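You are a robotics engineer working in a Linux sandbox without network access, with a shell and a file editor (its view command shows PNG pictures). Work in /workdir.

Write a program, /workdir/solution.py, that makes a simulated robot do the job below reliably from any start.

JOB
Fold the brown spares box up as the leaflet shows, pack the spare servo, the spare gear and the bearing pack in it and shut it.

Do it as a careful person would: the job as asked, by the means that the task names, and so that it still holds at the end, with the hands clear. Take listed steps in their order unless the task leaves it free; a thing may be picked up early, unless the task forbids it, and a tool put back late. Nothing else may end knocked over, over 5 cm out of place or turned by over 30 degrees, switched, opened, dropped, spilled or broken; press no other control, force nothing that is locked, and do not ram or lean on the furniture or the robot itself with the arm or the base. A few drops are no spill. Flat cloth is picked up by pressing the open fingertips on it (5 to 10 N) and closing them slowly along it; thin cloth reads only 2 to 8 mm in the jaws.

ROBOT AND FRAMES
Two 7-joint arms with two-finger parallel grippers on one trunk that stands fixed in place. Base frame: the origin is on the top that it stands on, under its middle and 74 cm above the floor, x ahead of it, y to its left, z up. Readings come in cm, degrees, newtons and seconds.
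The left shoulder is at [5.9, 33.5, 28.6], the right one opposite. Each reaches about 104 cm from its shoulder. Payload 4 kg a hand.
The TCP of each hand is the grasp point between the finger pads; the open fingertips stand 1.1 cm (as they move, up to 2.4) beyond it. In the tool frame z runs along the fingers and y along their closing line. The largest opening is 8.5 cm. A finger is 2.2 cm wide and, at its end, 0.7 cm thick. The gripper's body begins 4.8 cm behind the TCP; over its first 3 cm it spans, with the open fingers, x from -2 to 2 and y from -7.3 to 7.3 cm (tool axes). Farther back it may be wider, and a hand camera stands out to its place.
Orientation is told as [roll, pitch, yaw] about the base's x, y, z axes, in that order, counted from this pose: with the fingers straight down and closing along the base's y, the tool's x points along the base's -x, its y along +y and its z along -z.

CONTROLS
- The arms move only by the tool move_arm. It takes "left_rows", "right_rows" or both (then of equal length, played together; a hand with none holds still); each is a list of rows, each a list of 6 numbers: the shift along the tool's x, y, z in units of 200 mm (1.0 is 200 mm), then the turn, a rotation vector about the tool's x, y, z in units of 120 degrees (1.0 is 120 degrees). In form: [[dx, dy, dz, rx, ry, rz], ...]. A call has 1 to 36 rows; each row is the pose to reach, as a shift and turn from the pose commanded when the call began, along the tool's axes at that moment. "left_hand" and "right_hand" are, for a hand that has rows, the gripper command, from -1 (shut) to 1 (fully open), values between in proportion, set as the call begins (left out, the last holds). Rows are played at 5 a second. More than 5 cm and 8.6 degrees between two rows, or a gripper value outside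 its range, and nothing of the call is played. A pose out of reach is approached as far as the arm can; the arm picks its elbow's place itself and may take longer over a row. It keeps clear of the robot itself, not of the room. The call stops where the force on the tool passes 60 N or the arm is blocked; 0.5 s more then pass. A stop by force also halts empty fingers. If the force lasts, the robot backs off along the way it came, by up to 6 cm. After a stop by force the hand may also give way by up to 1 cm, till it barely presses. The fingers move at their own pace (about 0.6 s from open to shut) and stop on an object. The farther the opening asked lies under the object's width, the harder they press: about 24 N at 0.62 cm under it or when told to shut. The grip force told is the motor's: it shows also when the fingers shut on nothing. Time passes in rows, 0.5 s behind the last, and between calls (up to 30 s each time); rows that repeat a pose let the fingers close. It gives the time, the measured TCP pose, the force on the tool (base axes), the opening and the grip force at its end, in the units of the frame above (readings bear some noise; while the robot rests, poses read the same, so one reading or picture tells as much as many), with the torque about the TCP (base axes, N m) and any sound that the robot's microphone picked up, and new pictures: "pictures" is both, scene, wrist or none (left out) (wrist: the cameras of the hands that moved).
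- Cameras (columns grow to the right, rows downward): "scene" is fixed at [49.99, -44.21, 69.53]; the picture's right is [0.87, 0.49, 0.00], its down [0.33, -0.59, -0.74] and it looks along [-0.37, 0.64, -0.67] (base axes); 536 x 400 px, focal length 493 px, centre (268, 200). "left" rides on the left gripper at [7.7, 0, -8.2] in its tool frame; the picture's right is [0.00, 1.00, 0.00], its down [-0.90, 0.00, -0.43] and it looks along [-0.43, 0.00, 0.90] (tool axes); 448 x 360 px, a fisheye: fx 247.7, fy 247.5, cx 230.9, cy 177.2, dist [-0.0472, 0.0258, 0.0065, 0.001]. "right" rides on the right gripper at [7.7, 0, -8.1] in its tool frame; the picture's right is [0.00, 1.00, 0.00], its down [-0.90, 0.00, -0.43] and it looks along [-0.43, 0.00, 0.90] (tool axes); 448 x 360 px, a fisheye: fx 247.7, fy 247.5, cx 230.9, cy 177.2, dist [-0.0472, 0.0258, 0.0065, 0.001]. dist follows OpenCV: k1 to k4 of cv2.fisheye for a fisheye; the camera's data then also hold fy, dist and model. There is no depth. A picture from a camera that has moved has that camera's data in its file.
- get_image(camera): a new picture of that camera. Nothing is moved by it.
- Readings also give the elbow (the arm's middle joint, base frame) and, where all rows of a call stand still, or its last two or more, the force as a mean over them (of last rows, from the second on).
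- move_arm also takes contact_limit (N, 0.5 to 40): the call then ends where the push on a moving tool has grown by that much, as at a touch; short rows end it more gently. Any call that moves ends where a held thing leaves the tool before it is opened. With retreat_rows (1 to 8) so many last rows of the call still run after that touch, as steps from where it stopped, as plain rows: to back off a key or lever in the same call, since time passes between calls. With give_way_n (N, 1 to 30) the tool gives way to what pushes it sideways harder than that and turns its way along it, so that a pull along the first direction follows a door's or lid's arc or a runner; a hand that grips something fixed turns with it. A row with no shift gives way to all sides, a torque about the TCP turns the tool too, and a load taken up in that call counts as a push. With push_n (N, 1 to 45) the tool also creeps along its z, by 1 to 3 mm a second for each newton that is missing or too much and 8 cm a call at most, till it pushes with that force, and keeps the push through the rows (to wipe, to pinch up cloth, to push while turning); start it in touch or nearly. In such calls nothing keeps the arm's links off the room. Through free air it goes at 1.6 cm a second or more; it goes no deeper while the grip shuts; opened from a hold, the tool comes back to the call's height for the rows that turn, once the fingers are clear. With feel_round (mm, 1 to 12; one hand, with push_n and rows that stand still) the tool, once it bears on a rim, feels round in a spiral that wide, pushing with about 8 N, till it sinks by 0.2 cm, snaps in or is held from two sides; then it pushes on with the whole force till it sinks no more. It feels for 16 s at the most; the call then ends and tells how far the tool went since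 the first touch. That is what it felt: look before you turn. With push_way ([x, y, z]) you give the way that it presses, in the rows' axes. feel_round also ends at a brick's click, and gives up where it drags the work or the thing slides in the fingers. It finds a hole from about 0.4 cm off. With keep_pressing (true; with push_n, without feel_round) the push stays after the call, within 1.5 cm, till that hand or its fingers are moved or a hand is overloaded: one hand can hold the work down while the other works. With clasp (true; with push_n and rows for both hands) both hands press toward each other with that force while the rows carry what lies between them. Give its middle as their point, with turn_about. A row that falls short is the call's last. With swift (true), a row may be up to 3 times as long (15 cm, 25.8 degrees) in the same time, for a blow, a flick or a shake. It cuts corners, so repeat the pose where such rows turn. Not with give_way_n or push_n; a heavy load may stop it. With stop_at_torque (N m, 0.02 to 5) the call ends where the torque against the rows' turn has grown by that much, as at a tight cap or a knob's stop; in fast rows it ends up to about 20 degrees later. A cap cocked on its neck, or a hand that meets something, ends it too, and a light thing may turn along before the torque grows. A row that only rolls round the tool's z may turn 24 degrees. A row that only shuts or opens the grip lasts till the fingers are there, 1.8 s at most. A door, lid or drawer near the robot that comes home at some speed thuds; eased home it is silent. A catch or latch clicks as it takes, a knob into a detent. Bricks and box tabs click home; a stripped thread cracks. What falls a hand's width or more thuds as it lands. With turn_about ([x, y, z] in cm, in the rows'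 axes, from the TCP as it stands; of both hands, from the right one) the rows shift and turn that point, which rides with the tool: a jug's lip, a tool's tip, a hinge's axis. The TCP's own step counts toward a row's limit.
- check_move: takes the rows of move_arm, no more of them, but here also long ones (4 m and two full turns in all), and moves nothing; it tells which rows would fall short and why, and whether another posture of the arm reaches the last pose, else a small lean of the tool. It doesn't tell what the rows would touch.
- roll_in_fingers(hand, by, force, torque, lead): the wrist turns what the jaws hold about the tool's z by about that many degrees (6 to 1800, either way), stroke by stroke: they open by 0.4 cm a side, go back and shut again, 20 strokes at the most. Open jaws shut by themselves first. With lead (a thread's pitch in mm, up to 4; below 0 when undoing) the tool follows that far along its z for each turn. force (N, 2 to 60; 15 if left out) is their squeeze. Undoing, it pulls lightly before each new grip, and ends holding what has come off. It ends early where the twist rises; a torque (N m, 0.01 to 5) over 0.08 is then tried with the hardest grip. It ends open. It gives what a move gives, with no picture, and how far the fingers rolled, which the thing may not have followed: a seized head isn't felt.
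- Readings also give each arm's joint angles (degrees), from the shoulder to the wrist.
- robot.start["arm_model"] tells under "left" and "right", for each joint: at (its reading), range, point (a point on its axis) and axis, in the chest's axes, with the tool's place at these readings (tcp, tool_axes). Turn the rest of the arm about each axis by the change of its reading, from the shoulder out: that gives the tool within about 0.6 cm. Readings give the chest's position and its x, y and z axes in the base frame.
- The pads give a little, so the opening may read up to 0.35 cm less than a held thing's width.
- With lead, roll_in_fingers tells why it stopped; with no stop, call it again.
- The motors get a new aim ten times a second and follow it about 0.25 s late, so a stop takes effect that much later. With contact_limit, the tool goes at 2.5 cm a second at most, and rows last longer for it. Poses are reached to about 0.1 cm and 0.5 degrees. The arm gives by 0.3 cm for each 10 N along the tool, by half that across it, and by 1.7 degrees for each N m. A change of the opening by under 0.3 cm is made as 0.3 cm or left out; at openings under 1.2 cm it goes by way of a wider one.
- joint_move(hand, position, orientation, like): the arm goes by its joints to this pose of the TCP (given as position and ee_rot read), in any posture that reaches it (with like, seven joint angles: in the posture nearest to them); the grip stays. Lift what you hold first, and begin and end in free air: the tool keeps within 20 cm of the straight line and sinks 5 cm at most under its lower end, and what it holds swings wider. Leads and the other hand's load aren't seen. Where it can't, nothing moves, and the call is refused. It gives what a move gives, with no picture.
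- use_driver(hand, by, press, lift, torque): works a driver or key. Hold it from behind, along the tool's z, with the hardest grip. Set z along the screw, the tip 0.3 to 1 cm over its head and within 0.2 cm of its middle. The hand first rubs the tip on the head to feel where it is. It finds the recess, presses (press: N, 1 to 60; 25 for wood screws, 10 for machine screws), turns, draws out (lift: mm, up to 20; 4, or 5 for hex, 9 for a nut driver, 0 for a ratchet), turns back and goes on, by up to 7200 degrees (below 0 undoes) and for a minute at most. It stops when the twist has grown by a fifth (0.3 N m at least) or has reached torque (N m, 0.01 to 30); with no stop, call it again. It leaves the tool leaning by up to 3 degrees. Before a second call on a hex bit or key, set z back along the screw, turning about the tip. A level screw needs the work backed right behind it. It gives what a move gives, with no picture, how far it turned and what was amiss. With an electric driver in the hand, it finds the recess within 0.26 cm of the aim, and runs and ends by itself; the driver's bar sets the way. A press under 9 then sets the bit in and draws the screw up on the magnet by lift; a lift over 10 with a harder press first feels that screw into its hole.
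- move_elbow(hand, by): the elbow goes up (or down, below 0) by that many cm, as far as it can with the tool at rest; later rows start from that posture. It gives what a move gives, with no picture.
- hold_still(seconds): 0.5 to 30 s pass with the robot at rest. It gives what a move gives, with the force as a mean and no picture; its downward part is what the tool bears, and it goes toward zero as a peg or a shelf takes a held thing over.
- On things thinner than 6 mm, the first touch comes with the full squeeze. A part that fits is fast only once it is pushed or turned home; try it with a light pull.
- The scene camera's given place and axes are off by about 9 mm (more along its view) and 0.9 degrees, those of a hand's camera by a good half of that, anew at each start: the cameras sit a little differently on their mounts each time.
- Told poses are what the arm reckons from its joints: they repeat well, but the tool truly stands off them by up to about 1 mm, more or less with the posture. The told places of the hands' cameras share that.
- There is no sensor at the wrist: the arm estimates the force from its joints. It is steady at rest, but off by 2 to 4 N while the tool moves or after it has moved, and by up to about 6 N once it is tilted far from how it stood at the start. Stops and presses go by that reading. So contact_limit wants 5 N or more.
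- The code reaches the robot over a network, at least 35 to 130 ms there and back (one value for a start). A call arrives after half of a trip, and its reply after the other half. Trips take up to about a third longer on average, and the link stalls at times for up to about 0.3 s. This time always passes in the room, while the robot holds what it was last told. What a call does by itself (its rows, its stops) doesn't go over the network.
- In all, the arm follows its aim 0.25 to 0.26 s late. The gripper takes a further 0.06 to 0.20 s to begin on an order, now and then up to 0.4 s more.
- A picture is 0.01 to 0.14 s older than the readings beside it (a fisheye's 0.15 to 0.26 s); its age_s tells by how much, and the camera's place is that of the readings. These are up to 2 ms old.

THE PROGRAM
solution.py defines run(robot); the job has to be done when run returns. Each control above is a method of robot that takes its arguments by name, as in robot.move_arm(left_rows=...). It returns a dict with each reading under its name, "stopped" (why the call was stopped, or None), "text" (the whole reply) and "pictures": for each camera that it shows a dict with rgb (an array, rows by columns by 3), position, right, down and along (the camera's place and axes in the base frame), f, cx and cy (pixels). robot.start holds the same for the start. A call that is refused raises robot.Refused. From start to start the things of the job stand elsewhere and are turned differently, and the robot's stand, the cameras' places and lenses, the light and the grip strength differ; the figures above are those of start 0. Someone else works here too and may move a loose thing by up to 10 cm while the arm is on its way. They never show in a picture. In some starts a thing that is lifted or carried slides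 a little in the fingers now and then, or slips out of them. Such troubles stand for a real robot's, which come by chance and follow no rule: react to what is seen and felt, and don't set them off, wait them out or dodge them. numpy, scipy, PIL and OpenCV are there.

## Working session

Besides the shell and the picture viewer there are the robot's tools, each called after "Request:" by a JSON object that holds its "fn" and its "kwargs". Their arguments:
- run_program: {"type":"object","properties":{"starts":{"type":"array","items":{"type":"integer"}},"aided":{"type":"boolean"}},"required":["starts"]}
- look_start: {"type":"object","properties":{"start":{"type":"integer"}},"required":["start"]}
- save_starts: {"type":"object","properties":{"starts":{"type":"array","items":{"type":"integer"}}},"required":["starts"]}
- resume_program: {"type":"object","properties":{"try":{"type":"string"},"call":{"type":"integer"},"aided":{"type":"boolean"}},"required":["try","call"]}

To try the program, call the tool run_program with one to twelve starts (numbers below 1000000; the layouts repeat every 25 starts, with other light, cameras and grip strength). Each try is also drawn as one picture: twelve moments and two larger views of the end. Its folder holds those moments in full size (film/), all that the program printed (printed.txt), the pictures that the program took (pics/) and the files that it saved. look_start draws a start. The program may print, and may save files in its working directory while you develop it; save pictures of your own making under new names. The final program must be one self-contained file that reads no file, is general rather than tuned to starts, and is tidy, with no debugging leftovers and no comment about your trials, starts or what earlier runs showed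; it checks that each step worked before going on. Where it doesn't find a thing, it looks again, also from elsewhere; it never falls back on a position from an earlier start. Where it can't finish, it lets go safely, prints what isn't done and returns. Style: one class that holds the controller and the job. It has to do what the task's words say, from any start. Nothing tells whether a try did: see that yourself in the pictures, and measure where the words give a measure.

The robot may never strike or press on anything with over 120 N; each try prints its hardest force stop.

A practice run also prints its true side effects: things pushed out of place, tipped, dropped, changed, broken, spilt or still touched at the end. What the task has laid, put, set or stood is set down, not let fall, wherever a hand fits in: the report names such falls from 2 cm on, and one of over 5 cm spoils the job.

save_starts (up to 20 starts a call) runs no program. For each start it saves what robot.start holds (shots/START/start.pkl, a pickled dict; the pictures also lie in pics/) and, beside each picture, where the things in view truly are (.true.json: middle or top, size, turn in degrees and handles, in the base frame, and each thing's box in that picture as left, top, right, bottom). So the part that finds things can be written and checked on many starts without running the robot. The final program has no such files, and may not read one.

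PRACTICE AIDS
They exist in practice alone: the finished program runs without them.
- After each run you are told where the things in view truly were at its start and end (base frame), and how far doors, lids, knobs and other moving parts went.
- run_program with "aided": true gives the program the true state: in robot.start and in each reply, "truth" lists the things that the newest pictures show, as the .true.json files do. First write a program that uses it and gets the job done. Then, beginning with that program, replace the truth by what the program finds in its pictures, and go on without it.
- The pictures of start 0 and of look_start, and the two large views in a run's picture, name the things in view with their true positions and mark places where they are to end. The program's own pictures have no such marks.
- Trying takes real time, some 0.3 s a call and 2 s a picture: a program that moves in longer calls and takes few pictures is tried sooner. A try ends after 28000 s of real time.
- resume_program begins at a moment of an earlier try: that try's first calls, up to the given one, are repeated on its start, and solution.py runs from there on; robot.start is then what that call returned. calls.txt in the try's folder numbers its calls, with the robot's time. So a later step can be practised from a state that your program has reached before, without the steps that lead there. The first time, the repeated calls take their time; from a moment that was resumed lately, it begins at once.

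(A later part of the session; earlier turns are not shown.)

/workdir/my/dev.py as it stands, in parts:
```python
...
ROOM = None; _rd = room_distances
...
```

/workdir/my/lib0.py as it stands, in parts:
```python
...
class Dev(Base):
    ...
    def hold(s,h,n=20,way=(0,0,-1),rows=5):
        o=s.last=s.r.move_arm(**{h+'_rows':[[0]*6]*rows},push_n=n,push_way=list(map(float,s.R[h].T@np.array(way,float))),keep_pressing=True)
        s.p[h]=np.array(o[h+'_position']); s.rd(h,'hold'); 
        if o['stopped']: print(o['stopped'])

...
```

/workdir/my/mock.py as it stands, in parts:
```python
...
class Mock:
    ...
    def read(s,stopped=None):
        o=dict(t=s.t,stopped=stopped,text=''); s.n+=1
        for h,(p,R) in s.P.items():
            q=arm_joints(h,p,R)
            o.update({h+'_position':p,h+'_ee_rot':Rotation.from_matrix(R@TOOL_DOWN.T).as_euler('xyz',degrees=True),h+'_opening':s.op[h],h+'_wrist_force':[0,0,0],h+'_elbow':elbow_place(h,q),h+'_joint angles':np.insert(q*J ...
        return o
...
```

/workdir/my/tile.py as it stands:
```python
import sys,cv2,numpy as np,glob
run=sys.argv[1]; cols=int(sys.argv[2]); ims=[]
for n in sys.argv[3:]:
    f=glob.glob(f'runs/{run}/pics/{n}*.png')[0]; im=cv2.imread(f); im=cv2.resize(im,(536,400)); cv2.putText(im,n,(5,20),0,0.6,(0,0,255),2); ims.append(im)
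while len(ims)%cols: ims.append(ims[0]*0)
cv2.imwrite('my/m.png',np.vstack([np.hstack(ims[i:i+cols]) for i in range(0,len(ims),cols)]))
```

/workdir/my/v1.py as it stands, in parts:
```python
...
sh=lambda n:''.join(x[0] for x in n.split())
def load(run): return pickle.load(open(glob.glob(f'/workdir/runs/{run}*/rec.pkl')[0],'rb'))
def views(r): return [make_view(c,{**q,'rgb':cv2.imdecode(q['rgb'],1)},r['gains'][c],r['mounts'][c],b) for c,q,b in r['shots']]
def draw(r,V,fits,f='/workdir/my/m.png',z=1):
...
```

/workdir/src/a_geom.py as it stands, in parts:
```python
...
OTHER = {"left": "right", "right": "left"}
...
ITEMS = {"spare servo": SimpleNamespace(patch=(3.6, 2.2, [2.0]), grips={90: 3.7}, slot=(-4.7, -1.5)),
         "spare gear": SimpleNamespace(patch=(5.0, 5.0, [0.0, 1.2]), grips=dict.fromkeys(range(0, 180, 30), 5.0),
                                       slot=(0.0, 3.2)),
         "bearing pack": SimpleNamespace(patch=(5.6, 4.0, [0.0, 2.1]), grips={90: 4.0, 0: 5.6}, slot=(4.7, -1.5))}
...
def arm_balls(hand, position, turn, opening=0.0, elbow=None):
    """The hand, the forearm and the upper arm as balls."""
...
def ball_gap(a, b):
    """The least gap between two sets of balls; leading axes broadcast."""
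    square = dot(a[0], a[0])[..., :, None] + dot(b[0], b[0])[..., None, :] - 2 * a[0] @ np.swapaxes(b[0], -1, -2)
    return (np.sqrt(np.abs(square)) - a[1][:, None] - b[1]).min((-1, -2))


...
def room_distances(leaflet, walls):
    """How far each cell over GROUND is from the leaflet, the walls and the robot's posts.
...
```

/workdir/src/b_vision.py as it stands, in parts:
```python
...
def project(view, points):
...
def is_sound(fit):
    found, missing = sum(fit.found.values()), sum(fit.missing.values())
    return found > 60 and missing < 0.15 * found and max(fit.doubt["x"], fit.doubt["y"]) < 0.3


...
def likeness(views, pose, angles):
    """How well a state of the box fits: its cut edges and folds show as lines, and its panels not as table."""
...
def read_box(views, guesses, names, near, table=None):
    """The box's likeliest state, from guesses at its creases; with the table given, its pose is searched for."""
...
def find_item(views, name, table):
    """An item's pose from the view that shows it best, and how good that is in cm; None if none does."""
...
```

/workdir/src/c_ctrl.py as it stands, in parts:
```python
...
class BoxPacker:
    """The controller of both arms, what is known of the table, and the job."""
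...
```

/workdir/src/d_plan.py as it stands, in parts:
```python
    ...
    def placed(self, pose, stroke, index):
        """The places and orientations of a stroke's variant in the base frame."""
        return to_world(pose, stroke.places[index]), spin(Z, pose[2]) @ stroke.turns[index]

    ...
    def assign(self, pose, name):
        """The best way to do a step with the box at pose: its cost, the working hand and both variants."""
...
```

View /workdir/my/m.png

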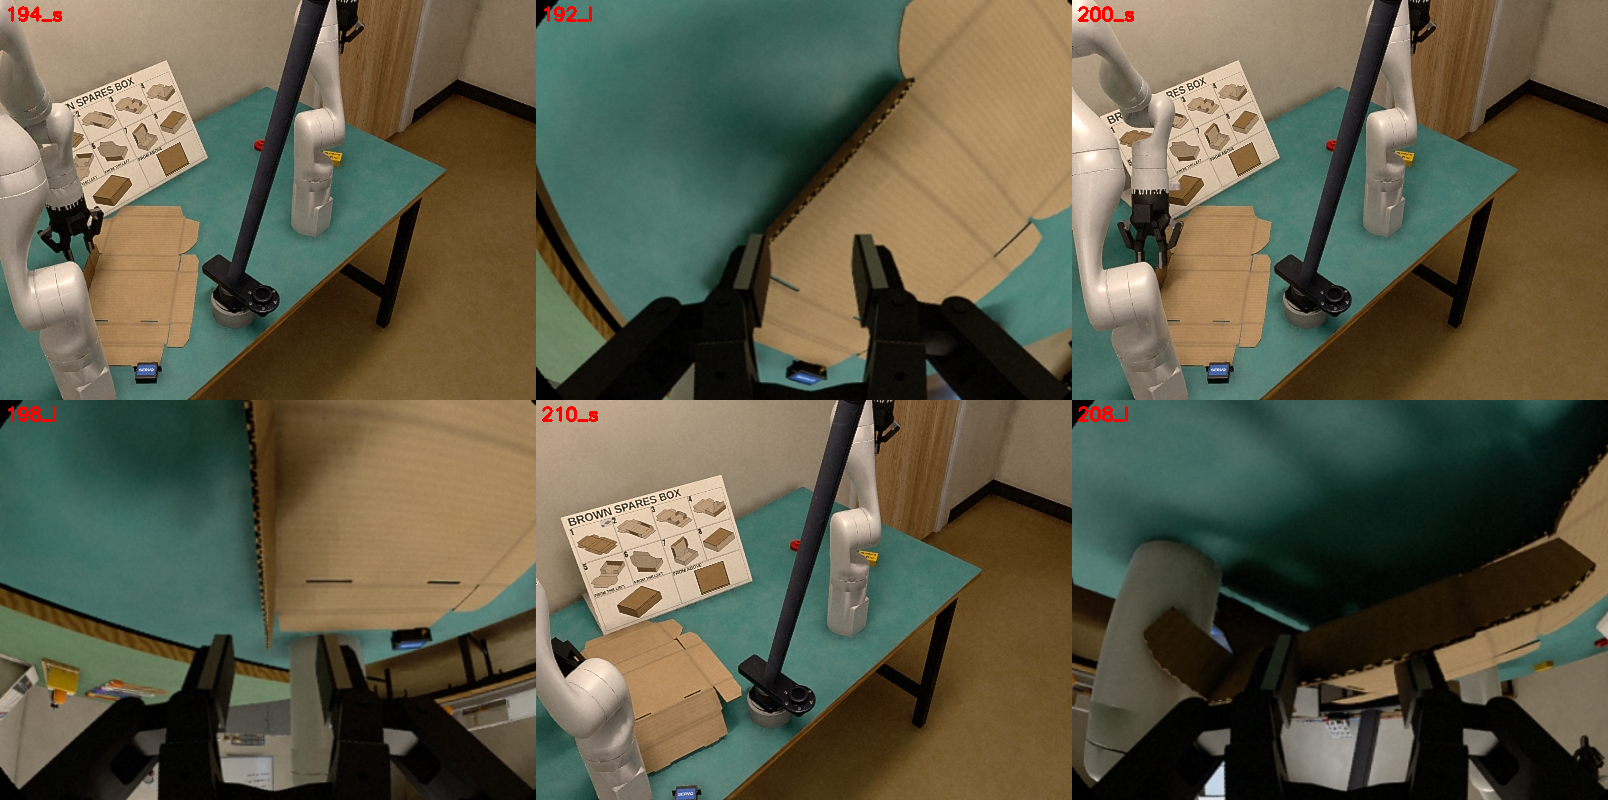

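```bash
cd /workdir; ls runs/066_start0/pics | grep png | sed -n 38,90p | tr '\n' ' '; cat > my/t9.py <<'F'
exec(open('/workdir/my/v1.py').read().split("if __name__")[0])
S=pickle.load(open('runs/066_start0/states.pkl','rb'))
class R: start=pickle.load(open('shots/0/start.pkl','rb'))
b=BoxPacker(R)
for k in (150,174,216,240,280):
    d,ROOM,b.position,b.turn=pickle.loads(S[k]); b.__dict__.update(d); b.room=room_distances(*ROOM)
    e=b.plan[0]; c,h,i,j=b.assign(e.pose,e.name); T=b.steps[e.name].work.turns[i,0]; H=b.steps[e.name].hold
    print(k,e.name,h,round(c,1),'x',T[:,0].round(2).tolist(),'z',T[:,2].round(2).tolist(),'hold',H.places[j,-1])
F
python my/t9.py
```

```text
154_scene.png 173_left.png 174_right.png 175_scene.png 181_left.png 182_right.png 183_scene.png 198_left.png 199_right.png 200_scene.png 206_left.png 207_right.png 208_scene.png 216_left.png 217_right.png 218_scene.png 224_left.png 225_right.png 226_scene.png 241_left.png 242_right.png 243_scene.png 249_left.png 250_right.png 251_scene.png 266_left.png 267_right.png 268_scene.png 272_left.png 273_right.png 274_scene.png 282_left.png 283_right.png 284_scene.png 290_left.png 291_right.png 292_scene.png 307_left.png 308_right.png 309_scene.png 313_left.png 314_right.png 315_scene.png 323_left.png 324_right.png 325_scene.png 331_left.png 332_right.png 333_scene.png 349_left.png 350_right.png 351_scene.png 357_left.png 150 right front ear right 1.6 x [0.71, 0.71, 0.0] z [0.0, 0.0, -1.0] hold [ 5.  11.   2.9]
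174 right back ear left 0.7 x [0.71, -0.71, 0.0] z [0.0, 0.0, -1.0] hold [-5.  11.   2.9]
216 left front ear right 5.5 x [0.71, 0.67, -0.22] z [-0.0, -0.31, -0.95] hold [ 5.  11.   2.9]
240 left front ear right 5.5 x [0.71, 0.67, -0.22] z [-0.0, -0.31, -0.95] hold [ 5.  11.   2.9]
280 left back ear right 7.3 x [0.0, 0.95, -0.31] z [-0.0, -0.31, -0.95] hold [ 5.  11.   2.9]
```

```bash
cd /workdir; python my/tile.py 066_start0 3 266_l 267_r 268_s 272_l 273_r 274_s 282_l 283_r 284_s; sed -n 222,240p runs/066_start0/calls.txt | tr '\n' ';'; ls runs/066_start0/pics/26*
```

```text
222 405.2 s get_image;223 405.3 s get_image;224 405.3 s get_image;225 406.4 s move_arm;226 407.1 s move_arm;227 408.1 s move_arm;228 410.2 s move_arm;229 412.4 s move_arm;230 417.4 s move_arm;231 432.9 s hold_still;232 434.7 s move_arm;233 435.4 s move_arm;234 436.8 s move_arm;235 438.1 s move_arm;236 439.0 s move_arm;237 440.1 s hold_still;238 440.1 s get_image;239 440.2 s get_image;240 440.2 s get_image;runs/066_start0/pics/266_left.json
runs/066_start0/pics/266_left.png
runs/066_start0/pics/267_right.json
runs/066_start0/pics/267_right.png
runs/066_start0/pics/268_scene.json
runs/066_start0/pics/268_scene.png
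```

View /workdir/my/m.png

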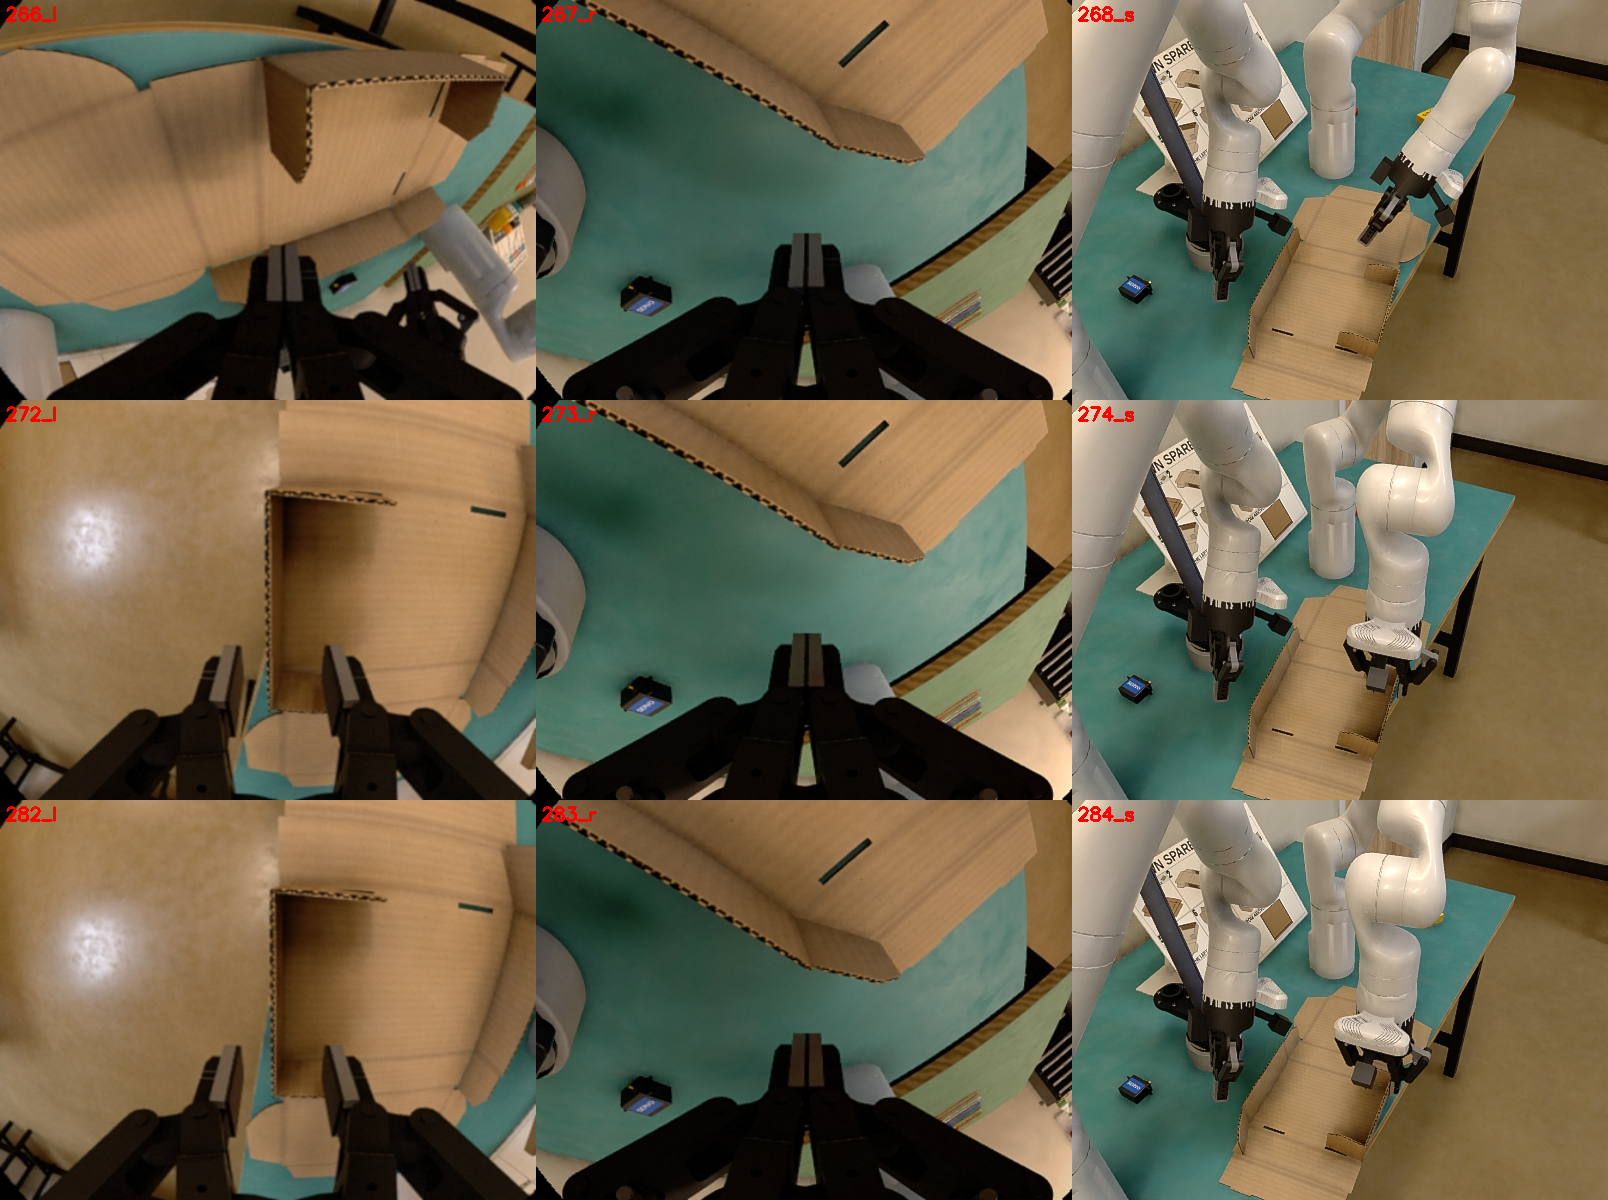

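```bash
cd /workdir; cat > my/t9.py <<'F'
exec(open('/workdir/my/v1.py').read().split("if __name__")[0])
r=[r for r in load('066_start0') if r['n']==280][0]
V=views(r); pose,A=r['prior']; print(pose,r['truth'][0],{sh(k):round(v) for k,v in r['truth'][1].items()},{sh(k):round(v) for k,v in A.items()})
G=[{**A,**r['outcome']},A]; f=read_box(V,G,list(r['outcome']),pose); print(f.pose,is_sound(f),f.angles['left front ear'])
f=read_box(V,G,list(r['outcome']),pose,pickle.loads(pickle.load(open('runs/066_start0/states.pkl','rb'))[280])[0]['table']); print(f.pose,is_sound(f),f.angles['left front ear'])
for v in V: print(v.camera,[round(likeness([v],f.pose,{**A,'left front ear':a})) for a in range(0,120,6)])
for v in V: print(v.camera,[round(likeness([v],f.pose,{**A,'left side':78,'left front ear':a})) for a in range(0,120,6)])
draw(r,V,[(f.pose,f.angles)])
F
python my/t9.py
```

```text
[23.3 -1.3  8.9] [24.8  2.8  6. ] {'rfe': 93, 'rs': 84, 'rbe': 92, 'fw': -4, 'wt': 1, 'iw': 1, 'rlw': 0, 'bw': 1, 'l': 0, 'lfe': 24, 'ls': 83, 'lbe': -1} {'rs': 82, 'ls': 84, 'rfe': 93, 'rbe': 94, 'lfe': 21}
[24.7  2.7  6.2] True 120.0
[24.7  2.7  6.2] True 24.801560980819445
left [198, 201, 200, 201, 201, 200, 201, 199, 197, 193, 194, 191, 190, 187, 189, 195, 193, 196, 201, 196]
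right [-17, 4, 21, 27, 34, 31, 29, 25, 24, 22, 19, 17, 17, 22, 24, 26, 27, 28, 28, 25]
scene [136, 148, 157, 169, 185, 183, 177, 173, 168, 167, 165, 166, 168, 168, 171, 170, 168, 165, 163, 161]
left [197, 199, 201, 201, 202, 201, 208, 206, 205, 205, 205, 202, 199, 195, 191, 187, 191, 195, 201, 202]
right [-36, -24, -15, -6, 12, 25, 23, 17, 16, 16, 13, 11, 12, 15, 15, 19, 20, 19, 19, 19]
scene [116, 124, 132, 138, 166, 172, 171, 162, 161, 160, 157, 157, 158, 157, 160, 158, 155, 153, 151, 149]
```

View /workdir/my/m.png

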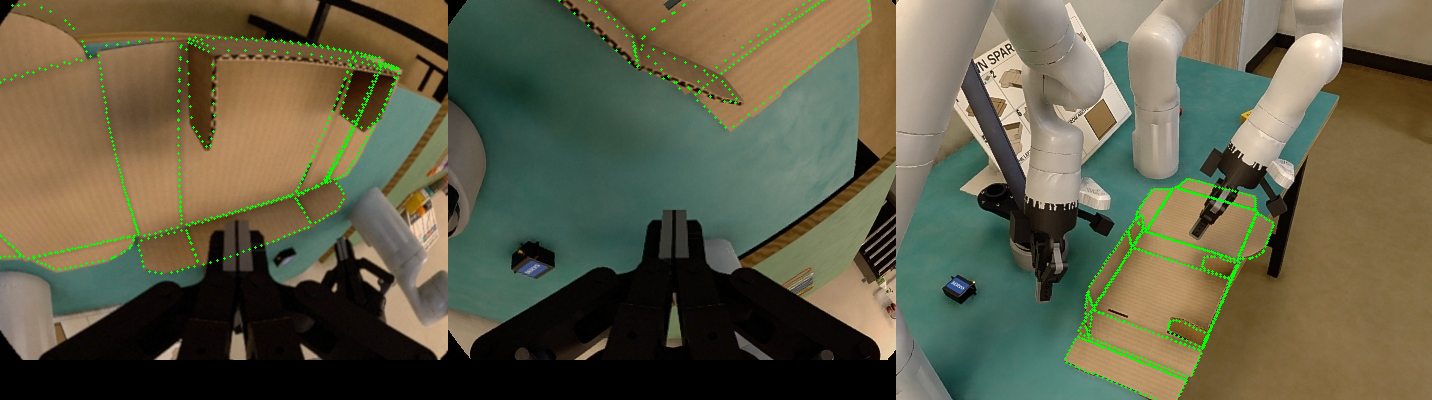

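```bash
cd /workdir; cat > my/t9.py <<'F'
exec(open('/workdir/my/v1.py').read().split("if __name__")[0])
crops=[]
for r in load('066_start0'):
    V=views(r)
    for v,(c,q,b) in zip(V,r['shots']):
        for name in ITEMS:
            f=find_item([v],name,r['table'])
            if f:
                t=r['items'][name]['centre']; e=np.hypot(*(f[0][:2]-t[:2]))
                if e>1.0:
                    print(r['n'],c,name,f[0],round(f[1],2),round(e,1))
                    p=project(v,np.array([*f[0][:2],1.])); im=cv2.imdecode(q['rgb'],1)[...,::-1].copy(); cv2.circle(im,tuple(int(x) for x in p),25,(0,0,255)); crops.append(cv2.resize(im,(448,360)))
crops=crops[:6]+[crops[0]*0]*(6-len(crops)); cv2.imwrite('my/m.png',np.vstack([np.hstack(crops[:3]),np.hstack(crops[3:])]))
F
python my/t9.py
```

```text
280 left bearing pack [-22.6 -40.8  33.1] 0.54 109.4
304 left bearing pack [-12.5 -39.7  29.9] 0.45 105.1
346 left bearing pack [ 10.7 -41.7   9.8] 0.36 102.8
```

View /workdir/my/m.png

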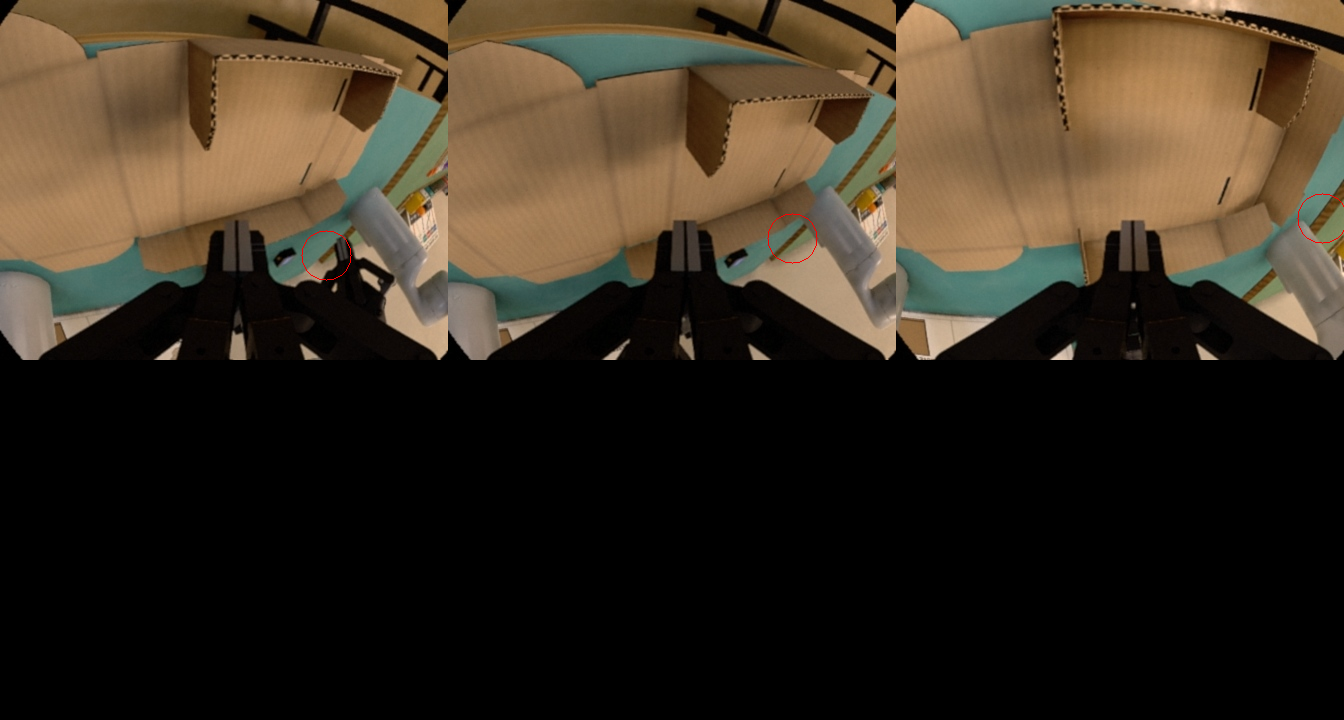

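```bash
cd /workdir; cat > my/t9.py <<'F'
exec(open('/workdir/my/v1.py').read().split("if __name__")[0])
S=pickle.load(open('runs/066_start0/states.pkl','rb'))
class R: start=pickle.load(open('shots/0/start.pkl','rb'))
b=BoxPacker(R)
for k in (455,479):
    d,ROOM,b.position,b.turn=pickle.loads(S[k]); b.__dict__.update(d); b.room=room_distances(*ROOM)
    e=b.plan[0]; c,h,i,j=b.assign(b.pose,e.name); st=b.steps[e.name]; T=st.work.turns[i,0]; H=st.hold
    print(k,e.name,h,round(c,1),'x',T[:,0].round(2).tolist(),'z',T[:,2].round(2).tolist(),'hold',H.places[j,-1],H.turns[j,0].T.round(2).tolist(),st.work.samples)
    P,Tn=b.placed(b.pose,st.work,i); Q,U=b.placed(b.pose,H,j)
    A=arm_balls(h,P,Tn); B=arm_balls(OTHER[h],Q[-1],U[-1]); print(ball_gap(A,B)); 
    for n in (7,8,9):
        D=cdist(A[0][n],B[0])-A[1][:,None]-B[1]; print(np.unravel_index(D.argmin(),D.shape),D.min())
    print(b.position, b.pose)
print({n:(round(s.least,1),len(s.work.cost),len(s.hold.cost)) for n,s in b.steps.items()})
F
python my/t9.py; python - <<'F'
import json
for f in ['266_left','267_right']: print({k:v for k,v in json.load(open(f'/workdir/runs/066_start0/pics/{f}.json')).items() if k in('position','age_s')})
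F
```

```text
455 wall top right 6.5 x [-0.0, -1.0, 0.0] z [0.0, 0.0, -1.0] hold [0.6 5.1 2.9] [[0.97, -0.03, -0.24], [0.03, -0.97, 0.24], [-0.24, -0.24, -0.94]] [0, 0, np.int64(1), np.int64(4), np.int64(7), np.int64(10), np.int64(13)]
[14.1 12.2 10.4  9.7  8.1  6.2  3.9  1.7  1.3  1.2  1.3  1.1  1.3  1.7]
(np.int64(5), np.int64(8)) 1.6517185929940257
(np.int64(14), np.int64(20)) 1.304032181227889
(np.int64(14), np.int64(20)) 1.2134213458130265
{'left': array([23.1,  4.1,  9. ]), 'right': array([ 25.5, -15.5,  12.5])} [23.3 -1.1  8.6]
479 wall top right 6.5 x [-0.0, -1.0, 0.0] z [0.0, 0.0, -1.0] hold [0.6 5.1 2.9] [[0.97, -0.03, -0.24], [0.03, -0.97, 0.24], [-0.24, -0.24, -0.94]] [0, 0, np.int64(1), np.int64(4), np.int64(7), np.int64(10), np.int64(13)]
[14.1 12.2 10.4  9.7  8.1  6.2  3.9  1.7  1.3  1.2  1.3  1.1  1.3  1.7]
(np.int64(5), np.int64(8)) 1.6517185929940257
(np.int64(14), np.int64(20)) 1.304032181227889
(np.int64(14), np.int64(20)) 1.2134213458130247
{'left': array([23.1,  3.9,  9. ]), 'right': array([ 25.5, -15.6,  12.6])} [23.3 -1.2  8.5]
{'right side': (np.float64(0.5), 14, 304), 'left side': (np.float64(0.5), 14, 304), 'right front ear': (np.float64(0.2), 24, 258), 'left front ear': (np.float64(0.2), 24, 258), 'right back ear': (np.float64(0.8), 24, 205), 'left back ear': (np.float64(0.8), 24, 205), 'inner wall': (np.float64(0.2), 14, 228), 'front wall': (np.float64(0.8), 10, 154), 'wall top': (np.float64(3.5), 10, 86), 'right lid wing': (np.float64(1.3), 14, 313), 'left lid wing': (np.float64(1.3), 14, 313), 'lid flap': (np.float64(0.6), 14, 302), 'back wall': (np.float64(0.8), 10, 22), 'lid': (np.float64(1.3), 7, 8)}
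{'position': [36.28, 14.22, 12.9], 'age_s': 0.172}
{'position': [16.19, -1.91, 14.28], 'age_s': 0.247}
```

```bash
cd /workdir; ls runs/066_start14/pics | tr '\n' ' '; tail -5 runs/066_start14/printed.txt; python my/tile.py 066_start14 3 $(ls runs/066_start14/pics | grep png | sed 's/.png//' | head -9 | tr '\n' ' ')
```

```text
000_left.json 000_left.png 000_right.json 000_right.png 000_scene.json 000_scene.png 005_left.json 005_left.png 006_right.json 006_right.png 012_left.json 012_left.png 013_right.json 013_right.png 014_scene.json 014_scene.png                           keepdims=keepdims, initial=initial, where=where)
    return ufunc.reduce(obj, axis, dtype, out, **passkwargs)
           ~~~~~~~~~~~~^^^^^^^^^^^^^^^^^^^^^^^^^^^^^^^^^^^^^
ValueError: setting an array element with a sequence. The requested array has an inhomogeneous shape after 1 dimensions. The detected shape was (4,) + inhomogeneous part.
```

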